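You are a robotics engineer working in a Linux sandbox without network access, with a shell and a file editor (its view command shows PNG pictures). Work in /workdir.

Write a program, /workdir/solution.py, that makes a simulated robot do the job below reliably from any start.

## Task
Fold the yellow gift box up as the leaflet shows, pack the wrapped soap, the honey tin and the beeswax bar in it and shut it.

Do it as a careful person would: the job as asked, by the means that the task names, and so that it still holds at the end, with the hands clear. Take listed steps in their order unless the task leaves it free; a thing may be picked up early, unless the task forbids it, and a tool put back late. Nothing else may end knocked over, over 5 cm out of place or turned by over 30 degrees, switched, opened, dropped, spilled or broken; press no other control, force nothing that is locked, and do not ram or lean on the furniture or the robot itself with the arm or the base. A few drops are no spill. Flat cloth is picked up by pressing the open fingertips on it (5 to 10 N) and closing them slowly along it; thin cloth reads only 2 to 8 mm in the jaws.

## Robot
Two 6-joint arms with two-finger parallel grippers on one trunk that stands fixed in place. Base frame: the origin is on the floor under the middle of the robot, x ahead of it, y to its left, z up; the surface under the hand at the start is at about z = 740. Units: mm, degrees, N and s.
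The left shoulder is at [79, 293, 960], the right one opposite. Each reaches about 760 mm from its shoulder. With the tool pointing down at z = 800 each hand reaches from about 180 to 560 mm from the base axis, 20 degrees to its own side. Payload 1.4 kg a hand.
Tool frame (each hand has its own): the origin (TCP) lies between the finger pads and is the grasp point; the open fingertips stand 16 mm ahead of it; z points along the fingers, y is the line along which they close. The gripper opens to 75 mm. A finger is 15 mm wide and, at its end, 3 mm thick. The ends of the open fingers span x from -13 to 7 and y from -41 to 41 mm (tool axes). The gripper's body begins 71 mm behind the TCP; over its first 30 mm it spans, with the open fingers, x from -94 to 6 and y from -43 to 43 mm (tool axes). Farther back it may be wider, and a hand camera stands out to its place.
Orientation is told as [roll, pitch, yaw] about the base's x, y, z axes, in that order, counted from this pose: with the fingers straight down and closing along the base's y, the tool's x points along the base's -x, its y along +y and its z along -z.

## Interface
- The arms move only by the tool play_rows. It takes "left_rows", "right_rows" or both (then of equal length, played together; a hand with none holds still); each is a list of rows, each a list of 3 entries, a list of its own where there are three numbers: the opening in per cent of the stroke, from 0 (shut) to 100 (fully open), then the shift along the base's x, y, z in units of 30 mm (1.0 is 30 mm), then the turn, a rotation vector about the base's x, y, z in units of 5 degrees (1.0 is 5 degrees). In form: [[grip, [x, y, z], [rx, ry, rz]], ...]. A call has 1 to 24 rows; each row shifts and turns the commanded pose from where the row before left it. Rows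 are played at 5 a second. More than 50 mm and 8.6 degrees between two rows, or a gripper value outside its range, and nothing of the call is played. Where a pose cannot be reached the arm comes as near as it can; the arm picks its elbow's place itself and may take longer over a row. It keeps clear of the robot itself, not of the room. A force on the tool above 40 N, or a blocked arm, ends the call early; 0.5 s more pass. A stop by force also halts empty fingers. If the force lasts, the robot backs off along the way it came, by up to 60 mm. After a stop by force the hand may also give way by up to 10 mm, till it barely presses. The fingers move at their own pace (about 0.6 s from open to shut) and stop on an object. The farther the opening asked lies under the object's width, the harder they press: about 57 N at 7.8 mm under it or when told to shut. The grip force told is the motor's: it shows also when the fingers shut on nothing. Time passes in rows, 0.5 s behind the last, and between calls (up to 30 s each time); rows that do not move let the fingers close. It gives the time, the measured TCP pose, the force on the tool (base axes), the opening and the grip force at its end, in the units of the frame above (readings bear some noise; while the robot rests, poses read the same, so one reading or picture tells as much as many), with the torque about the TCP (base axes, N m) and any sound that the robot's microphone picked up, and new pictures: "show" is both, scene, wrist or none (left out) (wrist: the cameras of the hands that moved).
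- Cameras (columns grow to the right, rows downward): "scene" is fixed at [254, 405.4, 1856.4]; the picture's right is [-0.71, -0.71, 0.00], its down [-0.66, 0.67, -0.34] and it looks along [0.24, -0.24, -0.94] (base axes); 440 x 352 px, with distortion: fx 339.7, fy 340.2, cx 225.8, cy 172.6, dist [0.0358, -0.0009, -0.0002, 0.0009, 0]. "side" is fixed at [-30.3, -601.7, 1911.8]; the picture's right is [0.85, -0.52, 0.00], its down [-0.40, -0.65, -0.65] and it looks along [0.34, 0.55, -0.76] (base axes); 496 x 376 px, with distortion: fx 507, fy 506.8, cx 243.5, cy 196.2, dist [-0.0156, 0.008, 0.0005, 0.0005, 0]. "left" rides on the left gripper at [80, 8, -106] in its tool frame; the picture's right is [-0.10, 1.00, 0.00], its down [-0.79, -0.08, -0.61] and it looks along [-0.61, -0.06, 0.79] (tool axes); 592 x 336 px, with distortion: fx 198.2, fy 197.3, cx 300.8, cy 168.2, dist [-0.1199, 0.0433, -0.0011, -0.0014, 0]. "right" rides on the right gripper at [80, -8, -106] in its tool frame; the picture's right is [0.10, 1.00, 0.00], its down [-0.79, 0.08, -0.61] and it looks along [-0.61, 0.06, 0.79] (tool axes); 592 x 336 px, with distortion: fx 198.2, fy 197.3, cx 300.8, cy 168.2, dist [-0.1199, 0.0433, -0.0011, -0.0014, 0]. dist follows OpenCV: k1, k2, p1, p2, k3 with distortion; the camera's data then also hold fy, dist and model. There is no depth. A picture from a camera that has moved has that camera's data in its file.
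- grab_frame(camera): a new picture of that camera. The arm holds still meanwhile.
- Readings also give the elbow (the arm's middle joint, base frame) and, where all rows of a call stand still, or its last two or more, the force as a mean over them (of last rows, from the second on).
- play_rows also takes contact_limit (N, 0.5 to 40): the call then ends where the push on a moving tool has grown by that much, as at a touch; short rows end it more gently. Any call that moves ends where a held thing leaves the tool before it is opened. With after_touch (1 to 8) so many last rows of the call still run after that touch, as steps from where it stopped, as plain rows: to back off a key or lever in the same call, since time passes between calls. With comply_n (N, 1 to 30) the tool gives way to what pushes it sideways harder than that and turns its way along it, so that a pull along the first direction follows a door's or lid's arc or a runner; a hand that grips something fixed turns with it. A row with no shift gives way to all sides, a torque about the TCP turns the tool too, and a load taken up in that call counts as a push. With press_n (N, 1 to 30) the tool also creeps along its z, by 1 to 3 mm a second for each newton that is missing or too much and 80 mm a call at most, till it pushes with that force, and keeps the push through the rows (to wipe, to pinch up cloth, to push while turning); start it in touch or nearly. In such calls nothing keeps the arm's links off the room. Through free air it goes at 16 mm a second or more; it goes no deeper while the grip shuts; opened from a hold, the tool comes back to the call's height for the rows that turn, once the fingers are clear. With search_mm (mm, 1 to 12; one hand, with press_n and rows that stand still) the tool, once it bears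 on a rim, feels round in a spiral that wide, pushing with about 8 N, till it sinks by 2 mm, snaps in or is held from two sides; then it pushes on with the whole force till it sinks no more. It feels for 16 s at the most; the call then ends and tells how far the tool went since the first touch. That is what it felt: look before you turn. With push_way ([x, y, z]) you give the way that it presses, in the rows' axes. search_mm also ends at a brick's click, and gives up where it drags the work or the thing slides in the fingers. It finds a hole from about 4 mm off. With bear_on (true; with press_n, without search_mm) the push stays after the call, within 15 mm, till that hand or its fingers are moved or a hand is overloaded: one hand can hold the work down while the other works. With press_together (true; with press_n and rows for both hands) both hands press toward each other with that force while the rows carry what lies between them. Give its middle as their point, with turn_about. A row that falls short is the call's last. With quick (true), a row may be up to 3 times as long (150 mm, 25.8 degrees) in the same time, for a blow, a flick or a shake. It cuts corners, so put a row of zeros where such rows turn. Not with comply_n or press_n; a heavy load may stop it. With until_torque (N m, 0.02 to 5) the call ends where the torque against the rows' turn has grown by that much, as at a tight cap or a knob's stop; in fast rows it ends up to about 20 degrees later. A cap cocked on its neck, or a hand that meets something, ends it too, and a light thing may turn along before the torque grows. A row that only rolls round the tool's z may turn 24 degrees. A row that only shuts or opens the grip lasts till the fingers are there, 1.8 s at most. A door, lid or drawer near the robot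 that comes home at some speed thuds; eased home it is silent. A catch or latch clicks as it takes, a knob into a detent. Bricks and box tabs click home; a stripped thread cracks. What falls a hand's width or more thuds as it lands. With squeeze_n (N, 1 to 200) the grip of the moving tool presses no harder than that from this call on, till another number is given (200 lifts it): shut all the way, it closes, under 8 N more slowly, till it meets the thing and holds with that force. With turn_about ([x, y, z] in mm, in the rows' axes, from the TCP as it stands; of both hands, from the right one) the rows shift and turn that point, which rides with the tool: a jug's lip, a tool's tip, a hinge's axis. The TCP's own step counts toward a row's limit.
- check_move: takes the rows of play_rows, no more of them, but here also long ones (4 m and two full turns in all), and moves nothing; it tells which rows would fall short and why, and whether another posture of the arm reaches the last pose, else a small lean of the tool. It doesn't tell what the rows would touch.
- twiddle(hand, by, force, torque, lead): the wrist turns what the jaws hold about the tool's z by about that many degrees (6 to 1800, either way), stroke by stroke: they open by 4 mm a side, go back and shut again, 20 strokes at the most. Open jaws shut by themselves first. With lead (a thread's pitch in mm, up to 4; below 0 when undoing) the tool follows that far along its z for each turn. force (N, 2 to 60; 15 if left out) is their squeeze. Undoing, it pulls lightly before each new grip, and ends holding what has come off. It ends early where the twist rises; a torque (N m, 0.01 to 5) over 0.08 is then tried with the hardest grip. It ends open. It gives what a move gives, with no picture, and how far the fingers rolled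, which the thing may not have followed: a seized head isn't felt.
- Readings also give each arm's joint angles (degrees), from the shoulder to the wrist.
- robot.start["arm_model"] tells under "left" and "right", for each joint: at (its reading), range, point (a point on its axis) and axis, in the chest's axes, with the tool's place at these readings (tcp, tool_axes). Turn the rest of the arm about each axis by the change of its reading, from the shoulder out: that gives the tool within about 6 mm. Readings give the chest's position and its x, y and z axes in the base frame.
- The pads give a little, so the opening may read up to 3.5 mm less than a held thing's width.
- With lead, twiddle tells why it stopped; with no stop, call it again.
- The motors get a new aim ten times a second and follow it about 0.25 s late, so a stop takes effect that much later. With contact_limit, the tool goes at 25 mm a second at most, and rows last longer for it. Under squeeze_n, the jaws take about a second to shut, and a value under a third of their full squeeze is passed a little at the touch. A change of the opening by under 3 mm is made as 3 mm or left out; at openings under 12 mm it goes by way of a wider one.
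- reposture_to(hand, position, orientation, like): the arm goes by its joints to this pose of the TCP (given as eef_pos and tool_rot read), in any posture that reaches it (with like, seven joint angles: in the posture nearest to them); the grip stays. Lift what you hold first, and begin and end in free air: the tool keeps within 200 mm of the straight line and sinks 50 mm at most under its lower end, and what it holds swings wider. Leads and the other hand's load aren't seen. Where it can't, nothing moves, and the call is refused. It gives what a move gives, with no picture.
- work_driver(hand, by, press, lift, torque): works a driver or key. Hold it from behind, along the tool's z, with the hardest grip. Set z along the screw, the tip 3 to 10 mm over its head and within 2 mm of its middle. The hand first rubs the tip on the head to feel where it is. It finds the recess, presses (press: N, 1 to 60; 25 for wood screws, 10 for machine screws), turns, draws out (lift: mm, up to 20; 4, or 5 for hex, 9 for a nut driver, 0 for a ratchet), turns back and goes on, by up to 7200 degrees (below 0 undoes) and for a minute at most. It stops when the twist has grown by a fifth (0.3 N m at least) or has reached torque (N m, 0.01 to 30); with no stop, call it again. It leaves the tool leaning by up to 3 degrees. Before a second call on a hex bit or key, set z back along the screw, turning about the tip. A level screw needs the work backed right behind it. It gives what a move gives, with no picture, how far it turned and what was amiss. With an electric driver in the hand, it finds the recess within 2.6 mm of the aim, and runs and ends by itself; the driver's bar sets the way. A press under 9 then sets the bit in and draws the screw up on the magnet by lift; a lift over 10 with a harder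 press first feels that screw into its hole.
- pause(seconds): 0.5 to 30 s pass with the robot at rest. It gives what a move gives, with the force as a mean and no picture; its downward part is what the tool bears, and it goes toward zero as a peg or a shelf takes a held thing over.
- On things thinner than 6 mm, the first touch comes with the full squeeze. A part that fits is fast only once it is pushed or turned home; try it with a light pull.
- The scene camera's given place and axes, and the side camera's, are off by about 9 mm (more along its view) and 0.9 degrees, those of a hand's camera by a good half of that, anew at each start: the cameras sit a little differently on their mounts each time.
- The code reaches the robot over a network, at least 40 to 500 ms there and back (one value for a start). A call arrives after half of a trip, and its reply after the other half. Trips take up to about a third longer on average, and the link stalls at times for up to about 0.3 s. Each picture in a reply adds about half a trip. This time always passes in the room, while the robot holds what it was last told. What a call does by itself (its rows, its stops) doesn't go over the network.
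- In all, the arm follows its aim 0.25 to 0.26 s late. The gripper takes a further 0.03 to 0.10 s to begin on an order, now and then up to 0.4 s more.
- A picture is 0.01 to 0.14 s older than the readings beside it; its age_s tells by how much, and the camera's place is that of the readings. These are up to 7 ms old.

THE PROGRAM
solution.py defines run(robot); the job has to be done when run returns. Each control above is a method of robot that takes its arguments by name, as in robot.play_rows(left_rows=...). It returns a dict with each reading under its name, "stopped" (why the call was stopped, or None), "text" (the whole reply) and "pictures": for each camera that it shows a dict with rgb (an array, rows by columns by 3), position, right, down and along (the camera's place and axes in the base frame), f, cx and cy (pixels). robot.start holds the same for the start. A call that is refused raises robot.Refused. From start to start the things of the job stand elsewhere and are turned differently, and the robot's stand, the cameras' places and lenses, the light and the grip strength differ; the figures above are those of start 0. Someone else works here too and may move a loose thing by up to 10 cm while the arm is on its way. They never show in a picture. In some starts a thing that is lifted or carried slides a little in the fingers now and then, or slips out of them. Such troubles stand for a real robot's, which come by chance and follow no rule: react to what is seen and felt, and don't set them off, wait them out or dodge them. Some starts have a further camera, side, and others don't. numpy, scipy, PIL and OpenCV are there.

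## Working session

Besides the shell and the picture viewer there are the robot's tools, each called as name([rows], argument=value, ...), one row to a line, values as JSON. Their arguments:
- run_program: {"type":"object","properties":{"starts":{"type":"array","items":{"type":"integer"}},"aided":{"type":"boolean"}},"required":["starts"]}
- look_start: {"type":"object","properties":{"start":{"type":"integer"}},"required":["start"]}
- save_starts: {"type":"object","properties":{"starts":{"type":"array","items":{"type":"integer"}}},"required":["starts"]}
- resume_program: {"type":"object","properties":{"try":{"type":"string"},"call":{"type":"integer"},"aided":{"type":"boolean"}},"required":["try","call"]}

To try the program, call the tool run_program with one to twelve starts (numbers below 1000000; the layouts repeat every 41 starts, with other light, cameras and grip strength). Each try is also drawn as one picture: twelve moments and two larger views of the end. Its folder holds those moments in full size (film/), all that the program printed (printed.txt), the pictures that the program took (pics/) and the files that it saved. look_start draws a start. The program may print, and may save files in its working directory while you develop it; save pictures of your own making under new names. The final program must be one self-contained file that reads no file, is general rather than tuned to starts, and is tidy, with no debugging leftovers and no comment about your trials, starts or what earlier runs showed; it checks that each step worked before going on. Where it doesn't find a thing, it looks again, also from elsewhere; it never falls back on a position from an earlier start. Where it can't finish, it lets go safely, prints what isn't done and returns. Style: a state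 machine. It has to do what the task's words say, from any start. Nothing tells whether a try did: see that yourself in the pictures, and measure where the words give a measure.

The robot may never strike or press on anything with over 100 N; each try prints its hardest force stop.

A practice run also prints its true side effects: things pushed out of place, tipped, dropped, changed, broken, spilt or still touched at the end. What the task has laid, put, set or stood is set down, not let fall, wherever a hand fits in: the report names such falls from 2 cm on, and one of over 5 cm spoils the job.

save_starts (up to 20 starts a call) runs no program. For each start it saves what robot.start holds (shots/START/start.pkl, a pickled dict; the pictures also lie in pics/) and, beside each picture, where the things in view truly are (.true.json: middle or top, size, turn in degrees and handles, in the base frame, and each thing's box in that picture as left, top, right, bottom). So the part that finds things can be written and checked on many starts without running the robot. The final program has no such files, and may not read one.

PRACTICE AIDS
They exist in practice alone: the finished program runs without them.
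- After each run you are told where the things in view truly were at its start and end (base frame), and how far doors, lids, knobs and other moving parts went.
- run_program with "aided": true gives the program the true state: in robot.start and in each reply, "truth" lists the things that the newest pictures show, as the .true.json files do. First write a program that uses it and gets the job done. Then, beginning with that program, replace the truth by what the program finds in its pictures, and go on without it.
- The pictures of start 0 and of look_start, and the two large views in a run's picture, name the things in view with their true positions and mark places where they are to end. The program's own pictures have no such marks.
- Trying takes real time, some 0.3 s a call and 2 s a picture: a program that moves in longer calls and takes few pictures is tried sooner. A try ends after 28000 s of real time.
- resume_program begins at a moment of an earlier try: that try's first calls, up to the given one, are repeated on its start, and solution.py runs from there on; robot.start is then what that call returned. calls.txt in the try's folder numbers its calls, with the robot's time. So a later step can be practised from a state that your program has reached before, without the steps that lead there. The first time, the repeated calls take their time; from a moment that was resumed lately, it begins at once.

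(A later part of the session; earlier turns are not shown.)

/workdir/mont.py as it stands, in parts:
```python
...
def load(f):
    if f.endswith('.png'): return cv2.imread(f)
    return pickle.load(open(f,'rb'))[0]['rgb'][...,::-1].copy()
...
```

run_program(starts=[40,519,520,521,522,523,524,525,526,527,528,529], aided=false)

```text
start 40: the program ran to its end; ended at 836 s after 448 calls; force stops 0; side effects: none; picture: runs/071_start40/film.png
truly, at the start (base frame, mm): yellow gift box middle [486.0, 155.0, 741.0], turned -83.0 degrees; wrapped soap middle [435.0, -195.0, 756.0], turned 86.0 degrees; yellow gift box inside top [489.0, 155.0, 743.0], turned -83.0 degrees; honey tin middle [613.0, -197.0, 757.0], turned 89.0 degrees; beeswax bar middle [523.0, -196.0, 756.0], turned 93.0 degrees; yellow gift box front wall middle [398.0, 144.0, 741.0], turned to 0.0 degrees (shut 90.0, open 0.0); yellow gift box right front ear middle [413.0, 37.0, 741.0], turned to -0.0 degrees (shut 90.0, open 0.0); yellow gift box left front ear middle [387.0, 251.0, 741.0], turned to -0.0 degrees (shut 90.0, open 0.0); yellow gift box right outer wall middle [501.0, 31.0, 741.0], turned to -0.0 degrees (shut 90.0, open 0.0); yellow gift box left outer wall middle [470.0, 279.0, 741.0], turned to -0.0 degrees (shut 90.0, open 0.0); yellow gift box right wall top middle [506.0, -9.0, 741.0], turned to 0.0 degrees (shut 90.0, open 0.0); yellow gift box left wall top middle [465.0, 319.0, 741.0], turned to 0.0 degrees (shut 90.0, open 0.0); yellow gift box right inner wall middle [510.0, -47.0, 741.0], turned to 0.0 degrees (shut 90.0, open 0.0); yellow gift box back wall middle [573.0, 166.0, 741.0], turned to -0.0 degrees (shut 90.0, open 0.0);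 yellow gift box left inner wall middle [461.0, 357.0, 741.0], turned to 0.0 degrees (shut 90.0, open 0.0); yellow gift box right back ear middle [584.0, 58.0, 741.0], turned to 0.0 degrees (shut 90.0, open 0.0)
truly, at the end (base frame, mm): yellow gift box inside top [520.0, 26.0, 743.0], turned -53.0 degrees; goods board middle [523.0, -196.0, 744.0], turned 89.0 degrees
truly, parts that move: yellow gift box front wall turns from 90 (shut) to 0 (open) degrees: 0 at the start, 0 to 147.7 on the way, 89.3 at the end; yellow gift box right front ear turns from 90 (shut) to 0 (open) degrees: -0 at the start, -29.5 to 136.3 on the way, 89.5 at the end; yellow gift box left front ear turns from 90 (shut) to 0 (open) degrees: -0 at the start, -29.5 to 142.8 on the way, 89.5 at the end; yellow gift box right outer wall turns from 90 (shut) to 0 (open) degrees: -0 at the start, -0 to 90.3 on the way, 89.7 at the end; yellow gift box left outer wall turns from 90 (shut) to 0 (open) degrees: -0 at the start, -0 to 90.3 on the way, 89.7 at the end; yellow gift box right wall top turns from 90 (shut) to 0 (open) degrees: 0 at the start, -0.7 to 86.1 on the way, 78.2 at the end; yellow gift box left wall top turns from 90 (shut) to 0 (open) degrees: 0 at the start, 0 to 99.5 on the way, 82.5 at the end; yellow gift box right inner wall turns from 90 (shut) to 0 (open) degrees: 0 at the start, -1 to 109.1 on the way, 101.1 at the end
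The box is folded, packed and shut.

start 519: the program ran to its end; ended at 706 s after 463 calls; force stops 0; side effects: none; picture: runs/071_start519/film.png
truly, at the start (base frame, mm): yellow gift box middle [375.0, 217.0, 741.0], turned -93.0 degrees; wrapped soap middle [522.0, -208.0, 756.0], turned -119.0 degrees; yellow gift box inside top [379.0, 217.0, 743.0], turned -93.0 degrees; honey tin middle [363.0, -129.0, 757.0], turned -116.0 degrees; beeswax bar middle [444.0, -169.0, 756.0], turned -112.0 degrees; yellow gift box right front ear middle [282.0, 115.0, 741.0], turned to -0.0 degrees (shut 90.0, open 0.0); yellow gift box front wall middle [287.0, 222.0, 741.0], turned to 0.0 degrees (shut 90.0, open 0.0); yellow gift box right outer wall middle [367.0, 92.0, 741.0], turned to -0.0 degrees (shut 90.0, open 0.0); yellow gift box right wall top middle [365.0, 53.0, 741.0], turned to 0.0 degrees (shut 90.0, open 0.0); yellow gift box left front ear middle [295.0, 330.0, 741.0], turned to -0.0 degrees (shut 90.0, open 0.0); yellow gift box right inner wall middle [363.0, 14.0, 741.0], turned to 0.0 degrees (shut 90.0, open 0.0); yellow gift box right back ear middle [455.0, 104.0, 741.0], turned to 0.0 degrees (shut 90.0, open 0.0); yellow gift box back wall middle [463.0, 212.0, 741.0], turned to -0.0 degrees (shut 90.0, open 0.0); yellow gift box left outer wall middle [382.0, 342.0, 741.0], turned to -0.0 degrees (shut 90.0, open 0.0); yellow gift box left back ear middle [468.0, 319.0, 741.0], turned to 0.0 degrees (shut 90.0, open 0.0); yellow gift box left wall top middle [385.0, 382.0, 741.0], turned to 0.0 degrees (shut 90.0, open 0.0)
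truly, at the end (base frame, mm): yellow gift box inside top [526.0, 89.0, 743.0], turned -42.0 degrees; goods board middle [444.0, -169.0, 744.0], turned -116.0 degrees
truly, parts that move: yellow gift box right front ear turns from 90 (shut) to 0 (open) degrees: -0 at the start, -28.7 to 135.7 on the way, 89.5 at the end; yellow gift box front wall turns from 90 (shut) to 0 (open) degrees: 0 at the start, 0 to 147.5 on the way, 89.3 at the end; yellow gift box right outer wall turns from 90 (shut) to 0 (open) degrees: -0 at the start, -0 to 90.3 on the way, 89.7 at the end; yellow gift box right wall top turns from 90 (shut) to 0 (open) degrees: 0 at the start, 0 to 86.5 on the way, 78.5 at the end; yellow gift box left front ear turns from 90 (shut) to 0 (open) degrees: -0 at the start, -28.7 to 144.9 on the way, 89.5 at the end; yellow gift box right inner wall turns from 90 (shut) to 0 (open) degrees: 0 at the start, -0.2 to 110.8 on the way, 100.9 at the end; yellow gift box right back ear turns from 90 (shut) to 0 (open) degrees: 0 at the start, 0 to 125.9 on the way, 89.5 at the end; yellow gift box back wall turns from 90 (shut) to 0 (open) degrees: -0 at the start, -0.7 to 91.1 on the way, 91 at the end
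Trouble in creasing the front wall: the front wall's edge has slipped off the finger
The box is folded, packed and shut.

start 520: the program ran to its end; ended at 698 s after 458 calls; force stops 0; side effects: none; picture: runs/071_start520/film.png
truly, at the start (base frame, mm): yellow gift box middle [410.0, 41.0, 741.0], turned -87.0 degrees; wrapped soap middle [648.0, -253.0, 756.0], turned -58.0 degrees; yellow gift box inside top [414.0, 41.0, 743.0], turned -87.0 degrees; honey tin middle [502.0, -355.0, 757.0], turned -55.0 degrees; beeswax bar middle [575.0, -303.0, 756.0], turned -51.0 degrees; yellow gift box front wall middle [322.0, 36.0, 741.0], turned to 0.0 degrees (shut 90.0, open 0.0); yellow gift box left front ear middle [318.0, 144.0, 741.0], turned to -0.0 degrees (shut 90.0, open 0.0); yellow gift box right front ear middle [329.0, -71.0, 741.0], turned to -0.0 degrees (shut 90.0, open 0.0); yellow gift box right inner wall middle [420.0, -163.0, 741.0], turned to 0.0 degrees (shut 90.0, open 0.0); yellow gift box right wall top middle [418.0, -124.0, 741.0], turned to 0.0 degrees (shut 90.0, open 0.0); yellow gift box left outer wall middle [404.0, 165.0, 741.0], turned to -0.0 degrees (shut 90.0, open 0.0); yellow gift box right outer wall middle [416.0, -84.0, 741.0], turned to -0.0 degrees (shut 90.0, open 0.0); yellow gift box left wall top middle [402.0, 205.0, 741.0], turned to 0.0 degrees (shut 90.0, open 0.0); yellow gift box back wall middle [498.0, 45.0, 741.0], turned to -0.0 degrees (shut 90.0, open 0.0); yellow gift box left inner wall middle [400.0, 244.0, 741.0], turned to 0.0 degrees (shut 90.0, open 0.0); yellow gift box left back ear middle [491.0, 152.0, 741.0], turned to 0.0 degrees (shut 90.0, open 0.0)
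truly, at the end (base frame, mm): yellow gift box inside top [508.0, 41.0, 743.0], turned -52.0 degrees; goods board middle [575.0, -303.0, 744.0], turned -55.0 degrees
truly, parts that move: yellow gift box front wall turns from 90 (shut) to 0 (open) degrees: 0 at the start, 0 to 144.5 on the way, 89.3 at the end; yellow gift box left front ear turns from 90 (shut) to 0 (open) degrees: -0 at the start, -21.7 to 139.2 on the way, 89.5 at the end; yellow gift box right front ear turns from 90 (shut) to 0 (open) degrees: -0 at the start, -21.7 to 141.3 on the way, 89.5 at the end; yellow gift box right inner wall turns from 90 (shut) to 0 (open) degrees: 0 at the start, 0 to 112.3 on the way, 100.4 at the end; yellow gift box right wall top turns from 90 (shut) to 0 (open) degrees: 0 at the start, 0 to 90.2 on the way, 79 at the end; yellow gift box left outer wall turns from 90 (shut) to 0 (open) degrees: -0 at the start, -0 to 90.3 on the way, 89.7 at the end; yellow gift box right outer wall turns from 90 (shut) to 0 (open) degrees: -0 at the start, -0.1 to 90.3 on the way, 89.7 at the end; yellow gift box left wall top turns from 90 (shut) to 0 (open) degrees: 0 at the start, -0.2 to 99.4 on the way, 83.8 at the end
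The box is folded, packed and shut.

start 521: the program ran to its end; ended at 655 s after 444 calls; force stops 0; side effects: none; picture: runs/071_start521/film.png
truly, at the start (base frame, mm): yellow gift box middle [372.0, 303.0, 741.0], turned -106.0 degrees; wrapped soap middle [450.0, -169.0, 756.0], turned -124.0 degrees; yellow gift box inside top [376.0, 302.0, 743.0], turned -106.0 degrees; honey tin middle [298.0, -76.0, 757.0], turned -121.0 degrees; beeswax bar middle [375.0, -123.0, 756.0], turned -117.0 degrees; yellow gift box right front ear middle [259.0, 224.0, 741.0], turned to -0.0 degrees (shut 90.0, open 0.0); yellow gift box right wall top middle [326.0, 145.0, 741.0], turned to 0.0 degrees (shut 90.0, open 0.0); yellow gift box right outer wall middle [337.0, 183.0, 741.0], turned to -0.0 degrees (shut 90.0, open 0.0); yellow gift box right inner wall middle [315.0, 107.0, 741.0], turned to 0.0 degrees (shut 90.0, open 0.0); yellow gift box front wall middle [288.0, 328.0, 741.0], turned to 0.0 degrees (shut 90.0, open 0.0); yellow gift box right back ear middle [425.0, 175.0, 741.0], turned to 0.0 degrees (shut 90.0, open 0.0); yellow gift box back wall middle [457.0, 278.0, 741.0], turned to -0.0 degrees (shut 90.0, open 0.0); yellow gift box right lid wing middle [509.0, 155.0, 741.0], turned to 0.0 degrees (shut 90.0, open 0.0); yellow gift box left front ear middle [319.0, 431.0, 741.0], turned to -0.0 degrees (shut 90.0, open 0.0); yellow gift box lid middle [539.0, 254.0, 741.0], turned to -0.0 degrees (shut 90.0, open 0.0); yellow gift box left outer wall middle [407.0, 423.0, 741.0], turned to -0.0 degrees (shut 90.0, open 0.0)
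truly, at the end (base frame, mm): yellow gift box inside top [520.0, 112.0, 743.0], turned -42.0 degrees; goods board middle [375.0, -123.0, 744.0], turned -121.0 degrees; yellow gift box left wall top middle [454.0, 165.0, 815.0], turned to 83.6 degrees (shut 90.0, open 0.0)
truly, parts that move: yellow gift box right front ear turns from 90 (shut) to 0 (open) degrees: -0 at the start, -27.9 to 143.5 on the way, 89.5 at the end; yellow gift box right wall top turns from 90 (shut) to 0 (open) degrees: 0 at the start, 0 to 98 on the way, 81.7 at the end; yellow gift box right outer wall turns from 90 (shut) to 0 (open) degrees: -0 at the start, -0 to 90.3 on the way, 89.7 at the end; yellow gift box right inner wall turns from 90 (shut) to 0 (open) degrees: 0 at the start, 0 to 111.7 on the way, 97.7 at the end; yellow gift box front wall turns from 90 (shut) to 0 (open) degrees: 0 at the start, 0 to 147 on the way, 89.3 at the end; yellow gift box right back ear turns from 90 (shut) to 0 (open) degrees: 0 at the start, 0 to 125.4 on the way, 89.5 at the end; yellow gift box back wall turns from 90 (shut) to 0 (open) degrees: -0 at the start, -0.7 to 91.1 on the way, 91 at the end; yellow gift box right lid wing turns from 90 (shut) to 0 (open) degrees: 0 at the start, -2.4 to 162 on the way, 93.8 at the end
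The box is folded, packed and shut.

start 522: the program ran to its end; ended at 694 s after 481 calls; force stops 0; side effects: none; picture: runs/071_start522/film.png
truly, at the start (base frame, mm): yellow gift box middle [453.0, 84.0, 741.0], turned -92.0 degrees; wrapped soap middle [560.0, -246.0, 756.0], turned 22.0 degrees; yellow gift box inside top [457.0, 84.0, 743.0], turned -92.0 degrees; honey tin middle [636.0, -407.0, 757.0], turned 25.0 degrees; beeswax bar middle [598.0, -325.0, 756.0], turned 29.0 degrees; yellow gift box front wall middle [365.0, 88.0, 741.0], turned to 0.0 degrees (shut 90.0, open 0.0); yellow gift box right front ear middle [362.0, -20.0, 741.0], turned to -0.0 degrees (shut 90.0, open 0.0); yellow gift box left front ear middle [371.0, 195.0, 741.0], turned to -0.0 degrees (shut 90.0, open 0.0); yellow gift box right outer wall middle [447.0, -41.0, 741.0], turned to -0.0 degrees (shut 90.0, open 0.0); yellow gift box left outer wall middle [458.0, 209.0, 741.0], turned to -0.0 degrees (shut 90.0, open 0.0); yellow gift box right wall top middle [446.0, -81.0, 741.0], turned to 0.0 degrees (shut 90.0, open 0.0); yellow gift box back wall middle [541.0, 80.0, 741.0], turned to -0.0 degrees (shut 90.0, open 0.0); yellow gift box left wall top middle [460.0, 249.0, 741.0], turned to 0.0 degrees (shut 90.0, open 0.0); yellow gift box right inner wall middle [444.0, -120.0, 741.0], turned to 0.0 degrees (shut 90.0, open 0.0); yellow gift box right back ear middle [535.0, -27.0, 741.0], turned to 0.0 degrees (shut 90.0, open 0.0); yellow gift box left back ear middle [544.0, 188.0, 741.0], turned to 0.0 degrees (shut 90.0, open 0.0)
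truly, at the end (base frame, mm): yellow gift box inside top [566.0, 52.0, 743.0], turned -51.0 degrees
truly, parts that move: yellow gift box front wall turns from 90 (shut) to 0 (open) degrees: 0 at the start, 0 to 150.8 on the way, 89.3 at the end; yellow gift box right front ear turns from 90 (shut) to 0 (open) degrees: -0 at the start, -42.5 to 134.9 on the way, 89.5 at the end; yellow gift box left front ear turns from 90 (shut) to 0 (open) degrees: -0 at the start, -42.5 to 144.6 on the way, 89.5 at the end; yellow gift box right outer wall turns from 90 (shut) to 0 (open) degrees: -0 at the start, -0 to 90.3 on the way, 89.7 at the end; yellow gift box left outer wall turns from 90 (shut) to 0 (open) degrees: -0 at the start, -0 to 90.3 on the way, 89.6 at the end; yellow gift box right wall top turns from 90 (shut) to 0 (open) degrees: 0 at the start, -0.3 to 88 on the way, 78.1 at the end; yellow gift box back wall turns from 90 (shut) to 0 (open) degrees: -0 at the start, -0.8 to 91.1 on the way, 91 at the end; yellow gift box left wall top turns from 90 (shut) to 0 (open) degrees: 0 at the start, -0.2 to 99.3 on the way, 84.3 at the end
The box is folded, packed and shut.

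start 523: the program ran to its end; ended at 686 s after 450 calls; force stops 0; side effects: none; picture: runs/071_start523/film.png
truly, at the start (base frame, mm): yellow gift box middle [436.0, 206.0, 741.0], turned -83.0 degrees; wrapped soap middle [526.0, -299.0, 756.0], turned 159.0 degrees; yellow gift box inside top [440.0, 207.0, 743.0], turned -83.0 degrees; honey tin middle [581.0, -129.0, 757.0], turned 162.0 degrees; beeswax bar middle [553.0, -215.0, 756.0], turned 166.0 degrees; yellow gift box right front ear middle [364.0, 88.0, 741.0], turned to -0.0 degrees (shut 90.0, open 0.0); yellow gift box front wall middle [349.0, 195.0, 741.0], turned to 0.0 degrees (shut 90.0, open 0.0); yellow gift box right outer wall middle [452.0, 82.0, 741.0], turned to -0.0 degrees (shut 90.0, open 0.0); yellow gift box right wall top middle [458.0, 43.0, 741.0], turned to 0.0 degrees (shut 90.0, open 0.0); yellow gift box right inner wall middle [463.0, 4.0, 741.0], turned to 0.0 degrees (shut 90.0, open 0.0); yellow gift box left front ear middle [336.0, 302.0, 741.0], turned to -0.0 degrees (shut 90.0, open 0.0); goods board middle [553.0, -215.0, 744.0], turned 162.0 degrees; yellow gift box right back ear middle [536.0, 111.0, 741.0], turned to 0.0 degrees (shut 90.0, open 0.0); yellow gift box back wall middle [523.0, 218.0, 741.0], turned to -0.0 degrees (shut 90.0, open 0.0); yellow gift box left outer wall middle [420.0, 330.0, 741.0], turned to -0.0 degrees (shut 90.0, open 0.0); yellow gift box left wall top middle [415.0, 370.0, 741.0], turned to 0.0 degrees (shut 90.0, open 0.0)
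truly, at the end (base frame, mm): yellow gift box inside top [538.0, 106.0, 743.0], turned -41.0 degrees
truly, parts that move: yellow gift box right front ear turns from 90 (shut) to 0 (open) degrees: -0 at the start, -29.5 to 137.4 on the way, 89.5 at the end; yellow gift box front wall turns from 90 (shut) to 0 (open) degrees: 0 at the start, 0 to 147.7 on the way, 89.3 at the end; yellow gift box right outer wall turns from 90 (shut) to 0 (open) degrees: -0 at the start, -0 to 90.3 on the way, 89.7 at the end; yellow gift box right wall top turns from 90 (shut) to 0 (open) degrees: 0 at the start, 0 to 90.5 on the way, 80.1 at the end; yellow gift box right inner wall turns from 90 (shut) to 0 (open) degrees: 0 at the start, 0 to 110.3 on the way, 99.2 at the end; yellow gift box left front ear turns from 90 (shut) to 0 (open) degrees: -0 at the start, -29.5 to 139.7 on the way, 89.5 at the end; yellow gift box right back ear turns from 90 (shut) to 0 (open) degrees: 0 at the start, 0 to 125.3 on the way, 89.5 at the end; yellow gift box back wall turns from 90 (shut) to 0 (open) degrees: -0 at the start, -0.7 to 91.1 on the way, 91 at the end
The box is folded, packed and shut.

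start 524: the program ran to its end; ended at 768 s after 444 calls; force stops 0; side effects: none; picture: runs/071_start524/film.png
truly, at the start (base frame, mm): yellow gift box middle [341.0, 86.0, 741.0], turned -62.0 degrees; wrapped soap middle [499.0, -263.0, 756.0], turned -75.0 degrees; yellow gift box inside top [345.0, 88.0, 743.0], turned -62.0 degrees; honey tin middle [329.0, -316.0, 757.0], turned -72.0 degrees; beeswax bar middle [415.0, -289.0, 756.0], turned -68.0 degrees; yellow gift box front wall middle [264.0, 45.0, 741.0], turned to 0.0 degrees (shut 90.0, open 0.0); yellow gift box right front ear middle [316.0, -50.0, 741.0], turned to -0.0 degrees (shut 90.0, open 0.0); goods board middle [415.0, -289.0, 744.0], turned -72.0 degrees; yellow gift box left front ear middle [214.0, 140.0, 741.0], turned to -0.0 degrees (shut 90.0, open 0.0); yellow gift box right outer wall middle [401.0, -23.0, 741.0], turned to -0.0 degrees (shut 90.0, open 0.0); yellow gift box left outer wall middle [282.0, 196.0, 741.0], turned to -0.0 degrees (shut 90.0, open 0.0); yellow gift box back wall middle [419.0, 128.0, 741.0], turned to -0.0 degrees (shut 90.0, open 0.0); yellow gift box right wall top middle [420.0, -59.0, 741.0], turned to 0.0 degrees (shut 90.0, open 0.0); yellow gift box right inner wall middle [438.0, -93.0, 741.0], turned to 0.0 degrees (shut 90.0, open 0.0); yellow gift box right back ear middle [468.0, 33.0, 741.0], turned to 0.0 degrees (shut 90.0, open 0.0); yellow gift box left wall top middle [263.0, 231.0, 741.0], turned to 0.0 degrees (shut 90.0, open 0.0)
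truly, at the end (base frame, mm): yellow gift box inside top [520.0, 89.0, 743.0], turned -42.0 degrees; goods board middle [415.0, -289.0, 744.0], turned -72.0 degrees
truly, parts that move: yellow gift box front wall turns from 90 (shut) to 0 (open) degrees: 0 at the start, 0 to 147.5 on the way, 89.3 at the end; yellow gift box right front ear turns from 90 (shut) to 0 (open) degrees: -0 at the start, -28.5 to 141.5 on the way, 89.5 at the end; yellow gift box left front ear turns from 90 (shut) to 0 (open) degrees: -0 at the start, -28.5 to 140.8 on the way, 89.5 at the end; yellow gift box right outer wall turns from 90 (shut) to 0 (open) degrees: -0 at the start, -0 to 90.3 on the way, 89.7 at the end; yellow gift box left outer wall turns from 90 (shut) to 0 (open) degrees: -0 at the start, -0 to 90.3 on the way, 89.7 at the end; yellow gift box back wall turns from 90 (shut) to 0 (open) degrees: -0 at the start, -0.8 to 91.1 on the way, 91 at the end; yellow gift box right wall top turns from 90 (shut) to 0 (open) degrees: 0 at the start, 0 to 91 on the way, 83.6 at the end; yellow gift box right inner wall turns from 90 (shut) to 0 (open) degrees: 0 at the start, -0.1 to 109.8 on the way, 95.8 at the end
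The box is folded, packed and shut.

start 525: the program ran to its end; ended at 671 s after 433 calls; force stops 0; side effects: none; picture: runs/071_start525/film.png
truly, at the start (base frame, mm): yellow gift box middle [426.0, 292.0, 741.0], turned -84.0 degrees; wrapped soap middle [438.0, -168.0, 756.0], turned 130.0 degrees; yellow gift box inside top [430.0, 292.0, 743.0], turned -84.0 degrees; honey tin middle [568.0, -47.0, 757.0], turned 133.0 degrees; beeswax bar middle [503.0, -108.0, 756.0], turned 137.0 degrees; yellow gift box front wall middle [339.0, 283.0, 741.0], turned to 0.0 degrees (shut 90.0, open 0.0); yellow gift box right front ear middle [351.0, 176.0, 741.0], turned to -0.0 degrees (shut 90.0, open 0.0); yellow gift box left front ear middle [329.0, 390.0, 741.0], turned to -0.0 degrees (shut 90.0, open 0.0); yellow gift box right outer wall middle [439.0, 167.0, 741.0], turned to -0.0 degrees (shut 90.0, open 0.0); yellow gift box right wall top middle [443.0, 128.0, 741.0], turned to 0.0 degrees (shut 90.0, open 0.0); yellow gift box left outer wall middle [413.0, 416.0, 741.0], turned to -0.0 degrees (shut 90.0, open 0.0); yellow gift box right inner wall middle [446.0, 89.0, 741.0], turned to 0.0 degrees (shut 90.0, open 0.0); yellow gift box back wall middle [514.0, 301.0, 741.0], turned to -0.0 degrees (shut 90.0, open 0.0); yellow gift box right back ear middle [523.0, 193.0, 741.0], turned to 0.0 degrees (shut 90.0, open 0.0); yellow gift box left wall top middle [409.0, 456.0, 741.0], turned to 0.0 degrees (shut 90.0, open 0.0); yellow gift box left back ear middle [501.0, 408.0, 741.0], turned to 0.0 degrees (shut 90.0, open 0.0)
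truly, at the end (base frame, mm): yellow gift box inside top [504.0, 171.0, 743.0], turned -32.0 degrees; yellow gift box left wall top middle [430.0, 213.0, 815.0], turned to 82.5 degrees (shut 90.0, open 0.0); yellow gift box left outer wall middle [427.0, 215.0, 778.0], turned to 89.7 degrees (shut 90.0, open 0.0); yellow gift box left inner wall middle [433.0, 211.0, 780.0], turned to 96.9 degrees (shut 90.0, open 0.0); yellow gift box left lid wing middle [440.0, 210.0, 786.0], turned to 95.2 degrees (shut 90.0, open 0.0)
truly, parts that move: yellow gift box front wall turns from 90 (shut) to 0 (open) degrees: 0 at the start, 0 to 147.4 on the way, 89.3 at the end; yellow gift box right front ear turns from 90 (shut) to 0 (open) degrees: -0 at the start, -28 to 140.5 on the way, 89.5 at the end; yellow gift box left front ear turns from 90 (shut) to 0 (open) degrees: -0 at the start, -28 to 137.7 on the way, 89.5 at the end; yellow gift box right outer wall turns from 90 (shut) to 0 (open) degrees: -0 at the start, -0 to 90.3 on the way, 89.7 at the end; yellow gift box right wall top turns from 90 (shut) to 0 (open) degrees: 0 at the start, -1.6 to 92.1 on the way, 82.5 at the end; yellow gift box left outer wall turns from 90 (shut) to 0 (open) degrees: -0 at the start, -0 to 90.3 on the way, 89.7 at the end; yellow gift box right inner wall turns from 90 (shut) to 0 (open) degrees: 0 at the start, -1.9 to 109.8 on the way, 96.8 at the end; yellow gift box back wall turns from 90 (shut) to 0 (open) degrees: -0 at the start, -0.7 to 91.1 on the way, 91 at the end
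The box is folded, packed and shut.

start 526: the program ran to its end; ended at 670 s after 459 calls; force stops 0; side effects: none; picture: runs/071_start526/film.png
truly, at the start (base frame, mm): yellow gift box middle [362.0, 209.0, 741.0], turned -87.0 degrees; wrapped soap middle [397.0, -109.0, 756.0], turned -19.0 degrees; yellow gift box inside top [366.0, 209.0, 743.0], turned -87.0 degrees; honey tin middle [348.0, -281.0, 757.0], turned -16.0 degrees; beeswax bar middle [373.0, -194.0, 756.0], turned -12.0 degrees; goods board middle [373.0, -194.0, 744.0], turned -16.0 degrees; yellow gift box right front ear middle [281.0, 97.0, 741.0], turned to -0.0 degrees (shut 90.0, open 0.0); yellow gift box front wall middle [274.0, 204.0, 741.0], turned to 0.0 degrees (shut 90.0, open 0.0); yellow gift box right outer wall middle [369.0, 84.0, 741.0], turned to -0.0 degrees (shut 90.0, open 0.0); yellow gift box right wall top middle [371.0, 44.0, 741.0], turned to 0.0 degrees (shut 90.0, open 0.0); yellow gift box right inner wall middle [373.0, 6.0, 741.0], turned to 0.0 degrees (shut 90.0, open 0.0); yellow gift box right back ear middle [454.0, 106.0, 741.0], turned to 0.0 degrees (shut 90.0, open 0.0); yellow gift box back wall middle [450.0, 214.0, 741.0], turned to -0.0 degrees (shut 90.0, open 0.0); yellow gift box left front ear middle [269.0, 312.0, 741.0], turned to -0.0 degrees (shut 90.0, open 0.0); yellow gift box left outer wall middle [355.0, 334.0, 741.0], turned to -0.0 degrees (shut 90.0, open 0.0); yellow gift box left back ear middle [442.0, 321.0, 741.0], turned to 0.0 degrees (shut 90.0, open 0.0)
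truly, at the end (base frame, mm): yellow gift box inside top [563.0, 154.0, 743.0], turned -41.0 degrees; goods board middle [373.0, -194.0, 744.0], turned -16.0 degrees; yellow gift box left wall top middle [496.0, 207.0, 815.0], turned to 82.7 degrees (shut 90.0, open 0.0)
truly, parts that move: yellow gift box right front ear turns from 90 (shut) to 0 (open) degrees: -0 at the start, -32.8 to 141.3 on the way, 89.5 at the end; yellow gift box front wall turns from 90 (shut) to 0 (open) degrees: 0 at the start, 0 to 148.4 on the way, 89.3 at the end; yellow gift box right outer wall turns from 90 (shut) to 0 (open) degrees: -0 at the start, -0 to 90.3 on the way, 89.7 at the end; yellow gift box right wall top turns from 90 (shut) to 0 (open) degrees: 0 at the start, -0.2 to 95.4 on the way, 82.2 at the end; yellow gift box right inner wall turns from 90 (shut) to 0 (open) degrees: 0 at the start, -0.5 to 110 on the way, 97.1 at the end; yellow gift box right back ear turns from 90 (shut) to 0 (open) degrees: 0 at the start, 0 to 126.6 on the way, 89.4 at the end; yellow gift box back wall turns from 90 (shut) to 0 (open) degrees: -0 at the start, -0.7 to 91.1 on the way, 91 at the end; yellow gift box left front ear turns from 90 (shut) to 0 (open) degrees: -0 at the start, -32.8 to 142.9 on the way, 89.5 at the end
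The box is folded, packed and shut.

start 527: the program ran to its end; ended at 646 s after 447 calls; force stops 0; side effects: none; picture: runs/071_start527/film.png
truly, at the start (base frame, mm): yellow gift box middle [325.0, 305.0, 741.0], turned -110.0 degrees; wrapped soap middle [284.0, -37.0, 756.0], turned 78.0 degrees; yellow gift box inside top [329.0, 303.0, 743.0], turned -110.0 degrees; honey tin middle [459.0, -66.0, 757.0], turned 81.0 degrees; beeswax bar middle [370.0, -51.0, 756.0], turned 85.0 degrees; yellow gift box back wall middle [408.0, 275.0, 741.0], turned to -0.0 degrees (shut 90.0, open 0.0); yellow gift box right outer wall middle [283.0, 187.0, 741.0], turned to -0.0 degrees (shut 90.0, open 0.0); yellow gift box right back ear middle [370.0, 174.0, 741.0], turned to 0.0 degrees (shut 90.0, open 0.0); yellow gift box front wall middle [243.0, 335.0, 741.0], turned to 0.0 degrees (shut 90.0, open 0.0); yellow gift box right front ear middle [208.0, 233.0, 741.0], turned to -0.0 degrees (shut 90.0, open 0.0); yellow gift box left back ear middle [443.0, 377.0, 741.0], turned to 0.0 degrees (shut 90.0, open 0.0); yellow gift box right wall top middle [270.0, 150.0, 741.0], turned to 0.0 degrees (shut 90.0, open 0.0); yellow gift box left outer wall middle [368.0, 422.0, 741.0], turned to -0.0 degrees (shut 90.0, open 0.0); yellow gift box lid middle [490.0, 246.0, 741.0], turned to -0.0 degrees (shut 90.0, open 0.0); yellow gift box left front ear middle [281.0, 436.0, 741.0], turned to -0.0 degrees (shut 90.0, open 0.0); yellow gift box right lid wing middle [453.0, 148.0, 741.0], turned to 0.0 degrees (shut 90.0, open 0.0)
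truly, at the end (base frame, mm): yellow gift box inside top [520.0, 134.0, 743.0], turned -42.0 degrees; yellow gift box left wall top middle [454.0, 187.0, 815.0], turned to 83.0 degrees (shut 90.0, open 0.0); yellow gift box left outer wall middle [452.0, 190.0, 778.0], turned to 89.7 degrees (shut 90.0, open 0.0)
truly, parts that move: yellow gift box back wall turns from 90 (shut) to 0 (open) degrees: -0 at the start, -0.6 to 91.1 on the way, 91 at the end; yellow gift box right outer wall turns from 90 (shut) to 0 (open) degrees: -0 at the start, -0 to 90.3 on the way, 89.7 at the end; yellow gift box right back ear turns from 90 (shut) to 0 (open) degrees: 0 at the start, 0 to 127.3 on the way, 89.5 at the end; yellow gift box front wall turns from 90 (shut) to 0 (open) degrees: 0 at the start, 0 to 147.6 on the way, 89.3 at the end; yellow gift box right front ear turns from 90 (shut) to 0 (open) degrees: -0 at the start, -29.1 to 145.5 on the way, 89.5 at the end; yellow gift box left back ear turns from 90 (shut) to 0 (open) degrees: 0 at the start, 0 to 128.1 on the way, 89.5 at the end; yellow gift box right wall top turns from 90 (shut) to 0 (open) degrees: 0 at the start, -0.8 to 96.7 on the way, 82.1 at the end; yellow gift box left outer wall turns from 90 (shut) to 0 (open) degrees: -0 at the start, -0 to 90.3 on the way, 89.7 at the end
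The box is folded, packed and shut.

start 528: the program ran to its end; ended at 791 s after 495 calls; force stops 0; side effects: none; picture: runs/071_start528/film.png
truly, at the start (base frame, mm): yellow gift box middle [339.0, 215.0, 741.0], turned -87.0 degrees; wrapped soap middle [316.0, -189.0, 756.0], turned 112.0 degrees; yellow gift box inside top [343.0, 215.0, 743.0], turned -87.0 degrees; honey tin middle [477.0, -113.0, 757.0], turned 115.0 degrees; beeswax bar middle [395.0, -151.0, 756.0], turned 119.0 degrees; goods board middle [395.0, -151.0, 744.0], turned 115.0 degrees; yellow gift box right inner wall middle [349.0, 11.0, 741.0], turned to 0.0 degrees (shut 90.0, open 0.0); yellow gift box right wall top middle [347.0, 50.0, 741.0], turned to 0.0 degrees (shut 90.0, open 0.0); yellow gift box right front ear middle [258.0, 103.0, 741.0], turned to -0.0 degrees (shut 90.0, open 0.0); yellow gift box right outer wall middle [345.0, 90.0, 741.0], turned to -0.0 degrees (shut 90.0, open 0.0); yellow gift box front wall middle [252.0, 210.0, 741.0], turned to 0.0 degrees (shut 90.0, open 0.0); yellow gift box right back ear middle [431.0, 111.0, 741.0], turned to 0.0 degrees (shut 90.0, open 0.0); yellow gift box back wall middle [427.0, 219.0, 741.0], turned to -0.0 degrees (shut 90.0, open 0.0); yellow gift box left front ear middle [248.0, 318.0, 741.0], turned to -0.0 degrees (shut 90.0, open 0.0); yellow gift box right lid wing middle [518.0, 119.0, 741.0], turned to 0.0 degrees (shut 90.0, open 0.0); yellow gift box left outer wall middle [333.0, 340.0, 741.0], turned to -0.0 degrees (shut 90.0, open 0.0)
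truly, at the end (base frame, mm): yellow gift box inside top [508.0, 171.0, 743.0], turned -30.0 degrees; goods board middle [395.0, -151.0, 744.0], turned 115.0 degrees; yellow gift box left wall top middle [432.0, 211.0, 815.0], turned to 83.4 degrees (shut 90.0, open 0.0); yellow gift box left outer wall middle [429.0, 213.0, 778.0], turned to 89.7 degrees (shut 90.0, open 0.0); yellow gift box left inner wall middle [435.0, 209.0, 780.0], turned to 96.0 degrees (shut 90.0, open 0.0)
truly, parts that move: yellow gift box right inner wall turns from 90 (shut) to 0 (open) degrees: 0 at the start, -1.1 to 111.5 on the way, 100.7 at the end; yellow gift box right wall top turns from 90 (shut) to 0 (open) degrees: 0 at the start, -0.9 to 91.1 on the way, 78.6 at the end; yellow gift box right front ear turns from 90 (shut) to 0 (open) degrees: -0 at the start, -58.1 to 136.7 on the way, 89.5 at the end; yellow gift box right outer wall turns from 90 (shut) to 0 (open) degrees: -0 at the start, -0 to 90.3 on the way, 89.7 at the end; yellow gift box front wall turns from 90 (shut) to 0 (open) degrees: 0 at the start, 0 to 155.2 on the way, 89.3 at the end; yellow gift box right back ear turns from 90 (shut) to 0 (open) degrees: 0 at the start, 0 to 125.6 on the way, 89.5 at the end; yellow gift box back wall turns from 90 (shut) to 0 (open) degrees: -0 at the start, -0.7 to 91.1 on the way, 91 at the end; yellow gift box left front ear turns from 90 (shut) to 0 (open) degrees: -0 at the start, -58.1 to 142.3 on the way, 89.5 at the end
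The box is folded, packed and shut.

start 529: the program ran to its end; ended at 935 s after 470 calls; force stops 0; side effects: none; picture: runs/071_start529/film.png
truly, at the start (base frame, mm): yellow gift box middle [364.0, 47.0, 741.0], turned -90.0 degrees; wrapped soap middle [628.0, -242.0, 756.0], turned -73.0 degrees; yellow gift box inside top [368.0, 47.0, 743.0], turned -90.0 degrees; honey tin middle [461.0, -302.0, 757.0], turned -70.0 degrees; beeswax bar middle [545.0, -272.0, 756.0], turned -66.0 degrees; yellow gift box front wall middle [276.0, 47.0, 741.0], turned to -0.0 degrees (shut 90.0, open 0.0); yellow gift box right front ear middle [278.0, -61.0, 741.0], turned to -0.0 degrees (shut 90.0, open 0.0); yellow gift box left front ear middle [277.0, 155.0, 741.0], turned to -0.0 degrees (shut 90.0, open 0.0); yellow gift box right outer wall middle [364.0, -78.0, 741.0], turned to -0.0 degrees (shut 90.0, open 0.0); yellow gift box left outer wall middle [364.0, 172.0, 741.0], turned to -0.0 degrees (shut 90.0, open 0.0); yellow gift box right wall top middle [364.0, -118.0, 741.0], turned to 0.0 degrees (shut 90.0, open 0.0); yellow gift box back wall middle [452.0, 47.0, 741.0], turned to -0.0 degrees (shut 90.0, open 0.0); yellow gift box right back ear middle [451.0, -60.0, 741.0], turned to 0.0 degrees (shut 90.0, open 0.0); yellow gift box left wall top middle [364.0, 212.0, 741.0], turned to 0.0 degrees (shut 90.0, open 0.0); yellow gift box right inner wall middle [365.0, -157.0, 741.0], turned to 0.0 degrees (shut 90.0, open 0.0); yellow gift box left back ear middle [450.0, 155.0, 741.0], turned to 0.0 degrees (shut 90.0, open 0.0)
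truly, at the end (base frame, mm): yellow gift box inside top [480.0, 113.0, 743.0], turned -41.0 degrees; yellow gift box left wall top middle [414.0, 167.0, 815.0], turned to 82.4 degrees (shut 90.0, open 0.0); goods board middle [545.0, -272.0, 744.0], turned -70.0 degrees; yellow gift box left outer wall middle [411.0, 169.0, 778.0], turned to 89.7 degrees (shut 90.0, open 0.0); yellow gift box left inner wall middle [416.0, 164.0, 780.0], turned to 97.0 degrees (shut 90.0, open 0.0)
truly, parts that move: yellow gift box front wall turns from 90 (shut) to 0 (open) degrees: -0 at the start, -0 to 147.7 on the way, 89.3 at the end; yellow gift box right front ear turns from 90 (shut) to 0 (open) degrees: -0 at the start, -29.8 to 141.9 on the way, 89.5 at the end; yellow gift box left front ear turns from 90 (shut) to 0 (open) degrees: -0 at the start, -29.8 to 138.7 on the way, 89.5 at the end; yellow gift box right outer wall turns from 90 (shut) to 0 (open) degrees: -0 at the start, -0 to 90.3 on the way, 89.7 at the end; yellow gift box left outer wall turns from 90 (shut) to 0 (open) degrees: -0 at the start, -0 to 90.3 on the way, 89.7 at the end; yellow gift box right wall top turns from 90 (shut) to 0 (open) degrees: 0 at the start, -1.1 to 94.9 on the way, 82.9 at the end; yellow gift box back wall turns from 90 (shut) to 0 (open) degrees: -0 at the start, -0.6 to 91.1 on the way, 91 at the end; yellow gift box right back ear turns from 90 (shut) to 0 (open) degrees: 0 at the start, 0 to 125.9 on the way, 89.5 at the end
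The box is folded, packed and shut.
```

```bash
cd /workdir; ls runs/071_start40 runs/071_start40/film; ls runs/071_start40/pics | wc -l; ls runs/071_start40/pics | tail -30; tail -30 runs/071_start40/calls.txt | cut -c1-200
```

```text
runs/071_start40:
calls.txt
film
film.png
pics
printed.txt
solution.py

runs/071_start40/film:
00_0s.png
01_50s.png
02_108s.png
03_202s.png
04_303s.png
05_378s.png
06_473s.png
07_588s.png
08_685s.png
09_743s.png
10_821s.png
11_836s.png
260
404_right.json
404_right.png
409_scene.json
409_scene.png
410_right.json
410_right.png
417_scene.json
417_scene.png
418_left.json
418_left.png
436_scene.json
436_scene.png
437_side.json
437_side.png
438_left.json
438_left.png
441_scene.json
441_scene.png
442_left.json
442_left.png
469_scene.json
469_scene.png
470_side.json
470_side.png
471_left.json
471_left.png
474_scene.json
474_scene.png
475_side.json
475_side.png
419 787.7 s play_rows
420 790.9 s play_rows
421 792.7 s play_rows
422 793.9 s play_rows
423 795.7 s play_rows
424 796.9 s play_rows
425 798.5 s play_rows
426 799.6 s play_rows
427 801.1 s play_rows
428 802.4 s play_rows
429 803.8 s play_rows
430 805.0 s play_rows
431 806.1 s play_rows
432 808.2 s play_rows
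433 810.2 s play_rows
434 811.5 s play_rows
435 812.7 s play_rows
436 814.0 s play_rows
437 815.4 s play_rows
438 816.7 s play_rows
439 820.6 s pause
440 822.2 s play_rows
441 824.0 s play_rows
442 824.4 s grab_frame
443 825.0 s grab_frame
444 825.6 s grab_frame
445 830.9 s play_rows
446 834.2 s play_rows
447 834.7 s grab_frame
448 835.3 s grab_frame
```

View /workdir/runs/071_start40/film.png

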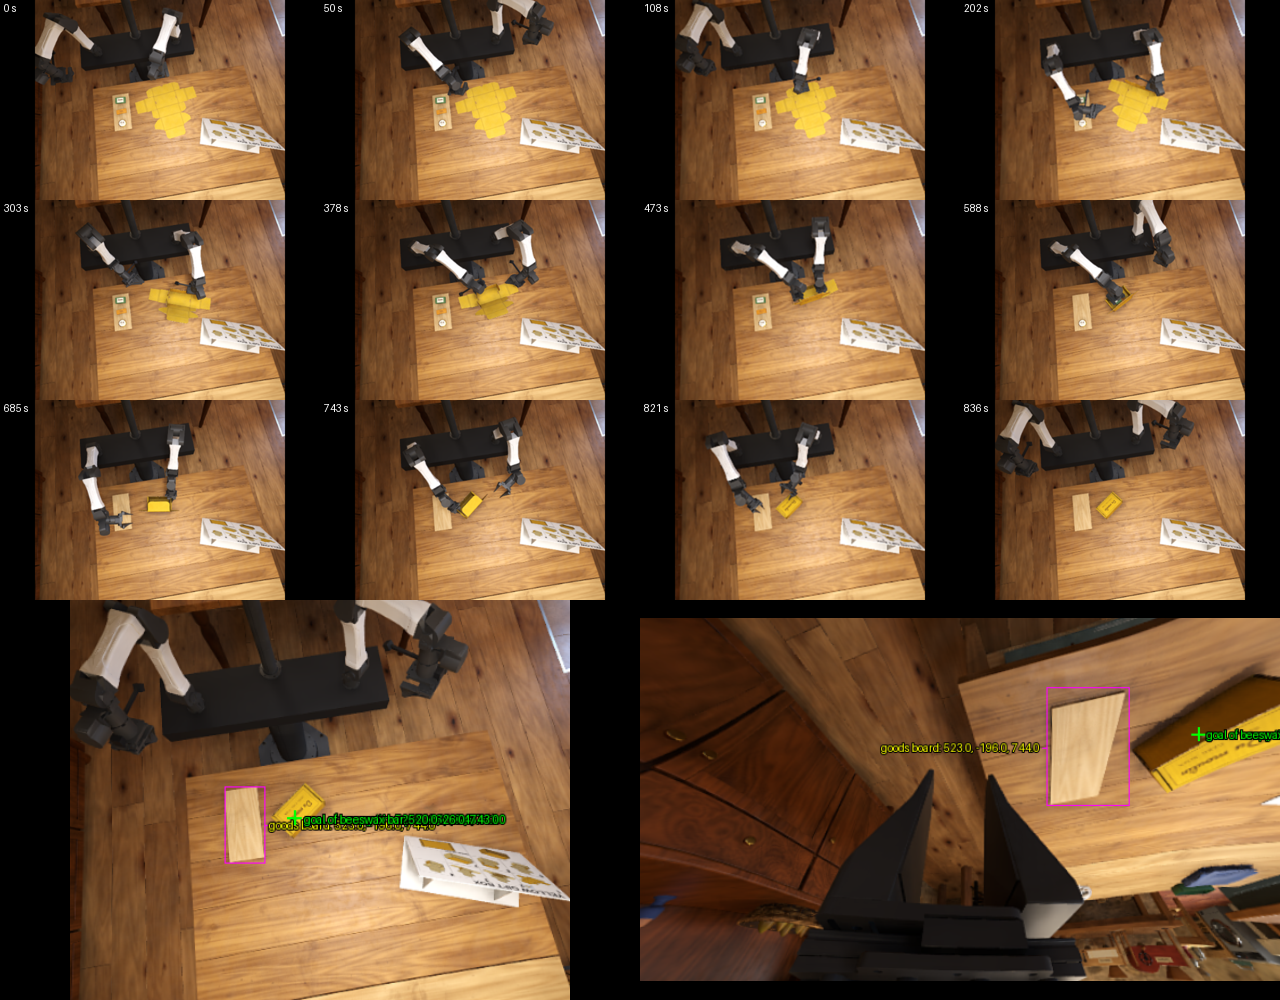

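```bash
cd /workdir && cat runs/071_start40/pics/475_side.json | head -c 900; echo; ls runs/071_start40/pics | grep png | tail -60 | tr '\n' ' '; echo; ls runs/071_start519/pics | grep png | tail -50 | tr '\n' ' '; cat d20.py
```

```text
{"position": [332.2, 1380.8, 1689.6], "right": [-0.9764, -0.2158, 0.0], "down": [-0.1291, 0.5839, -0.8015], "along": [0.173, -0.7826, -0.598], "f": 507.0, "cx": 243.5, "cy": 196.2, "fy": 506.8, "dist": [-0.0156, 0.008, 0.0005, 0.0005, 0], "model": "radial", "age_s": 0.049}
207_left.png 215_scene.png 216_side.png 217_left.png 219_scene.png 220_left.png 228_scene.png 229_side.png 230_left.png 232_scene.png 233_left.png 245_scene.png 246_side.png 247_left.png 249_scene.png 250_left.png 257_scene.png 258_right.png 274_scene.png 275_left.png 291_scene.png 292_left.png 300_right.png 302_right.png 312_scene.png 313_right.png 320_right.png 322_right.png 329_scene.png 330_right.png 337_right.png 339_right.png 345_scene.png 346_right.png 353_scene.png 354_left.png 361_scene.png 362_right.png 378_scene.png 379_side.png 380_right.png 383_scene.png 384_right.png 402_scene.png 403_side.png 404_right.png 409_scene.png 410_right.png 417_scene.png 418_left.png 436_scene.png 437_side.png 438_left.png 441_scene.png 442_left.png 469_scene.png 470_side.png 471_left.png 474_scene.png 475_side.png 
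249_left.png 260_scene.png 261_side.png 262_left.png 264_scene.png 265_left.png 272_scene.png 273_right.png 289_scene.png 290_left.png 306_scene.png 307_left.png 315_right.png 317_right.png 325_scene.png 326_right.png 333_right.png 335_right.png 341_scene.png 342_right.png 349_right.png 351_right.png 357_scene.png 358_right.png 366_scene.png 367_left.png 374_scene.png 375_right.png 391_scene.png 392_side.png 393_right.png 396_scene.png 397_right.png 413_scene.png 414_side.png 415_right.png 420_scene.png 421_right.png 427_scene.png 428_left.png 444_scene.png 445_side.png 446_left.png 449_scene.png 450_left.png 477_scene.png 478_side.png 479_left.png 482_scene.png 483_side.png from rec import *
for d in sorted(glob.glob('runs/%s_start*'%sys.argv[1])):
    R=Run(d[5:]);T={}
    for n,c,a,r in R.recs:
        for t in r.get('truth') or []: T[t['name']]=(n,t)
    pl,F=R.truth(len(R.recs)-1)
    print(d[14:],pl,' '.join('%s%.0f'%(SH(k),F[k]) for k in('lid','tuck','left wing','right wing','left top','right top')),end=' | ')
    for g in GOODS:
        n,t=T[g.name];p=R.truth(n)[0];ax,o=table_frame(p);print(g.name[-4:],n,((vec(*t['centre'])-o)@ax).round().astype(int),t.get('tilt'),end=' ')
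    print()
```

```bash
cd /workdir && cat > sheet.py <<'E'
import sys,glob,json,os,numpy as np,cv2
END={}
def crop(p,centre,half,size=250):
    c=json.load(open(p[:-4]+'.json'));im=cv2.imread(p)
    d=np.array(centre)-c['position'];z=d@c['along']
    u=c['cx']+c['f']*(d@c['right'])/z;v=c['cy']+c['f']*(d@c['down'])/z;r=c['f']*half/z
    M=np.array([[size/2/r,0,size/2-u*size/2/r],[0,size/2/r,size/2-v*size/2/r]])
    return cv2.warpAffine(im,M,(size,size),flags=cv2.INTER_CUBIC)
def row(run,start,xy):
    P=sorted(glob.glob(f'runs/{run}_start{start}/pics/*.png'))
    hands=[p for p in P if p.endswith(('left.png','right.png'))]
    fit=lambda p:cv2.resize(cv2.imread(p),(440,250),interpolation=cv2.INTER_AREA)
    out=[fit(hands[-2]),fit(hands[-1]),crop([p for p in P if p.endswith('scene.png')][-1],(*xy,790),150)]
    S=[p for p in P if p.endswith('side.png')]
    out.append(crop(S[-1],(*xy,790),150) if S else np.zeros((250,250,3),np.uint8))
    r=np.hstack(out);cv2.putText(r,str(start),(5,22),0,0.8,(0,0,255),2);return r
ends={40:(520,26),519:(526,89),520:(508,41),521:(520,112),522:(566,52),523:(538,106),524:(520,89),525:(504,171),526:(563,154),527:(520,134),528:(508,171),529:(480,113)}
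if __name__=='__main__':
    rows=[row('071',s,xy) for s,xy in ends.items()]
    for k in range(3): cv2.imwrite(f'check071_{k}.png',np.vstack(rows[4*k:4*k+4]))
E
python3 sheet.py
```

```text
(no output)
```

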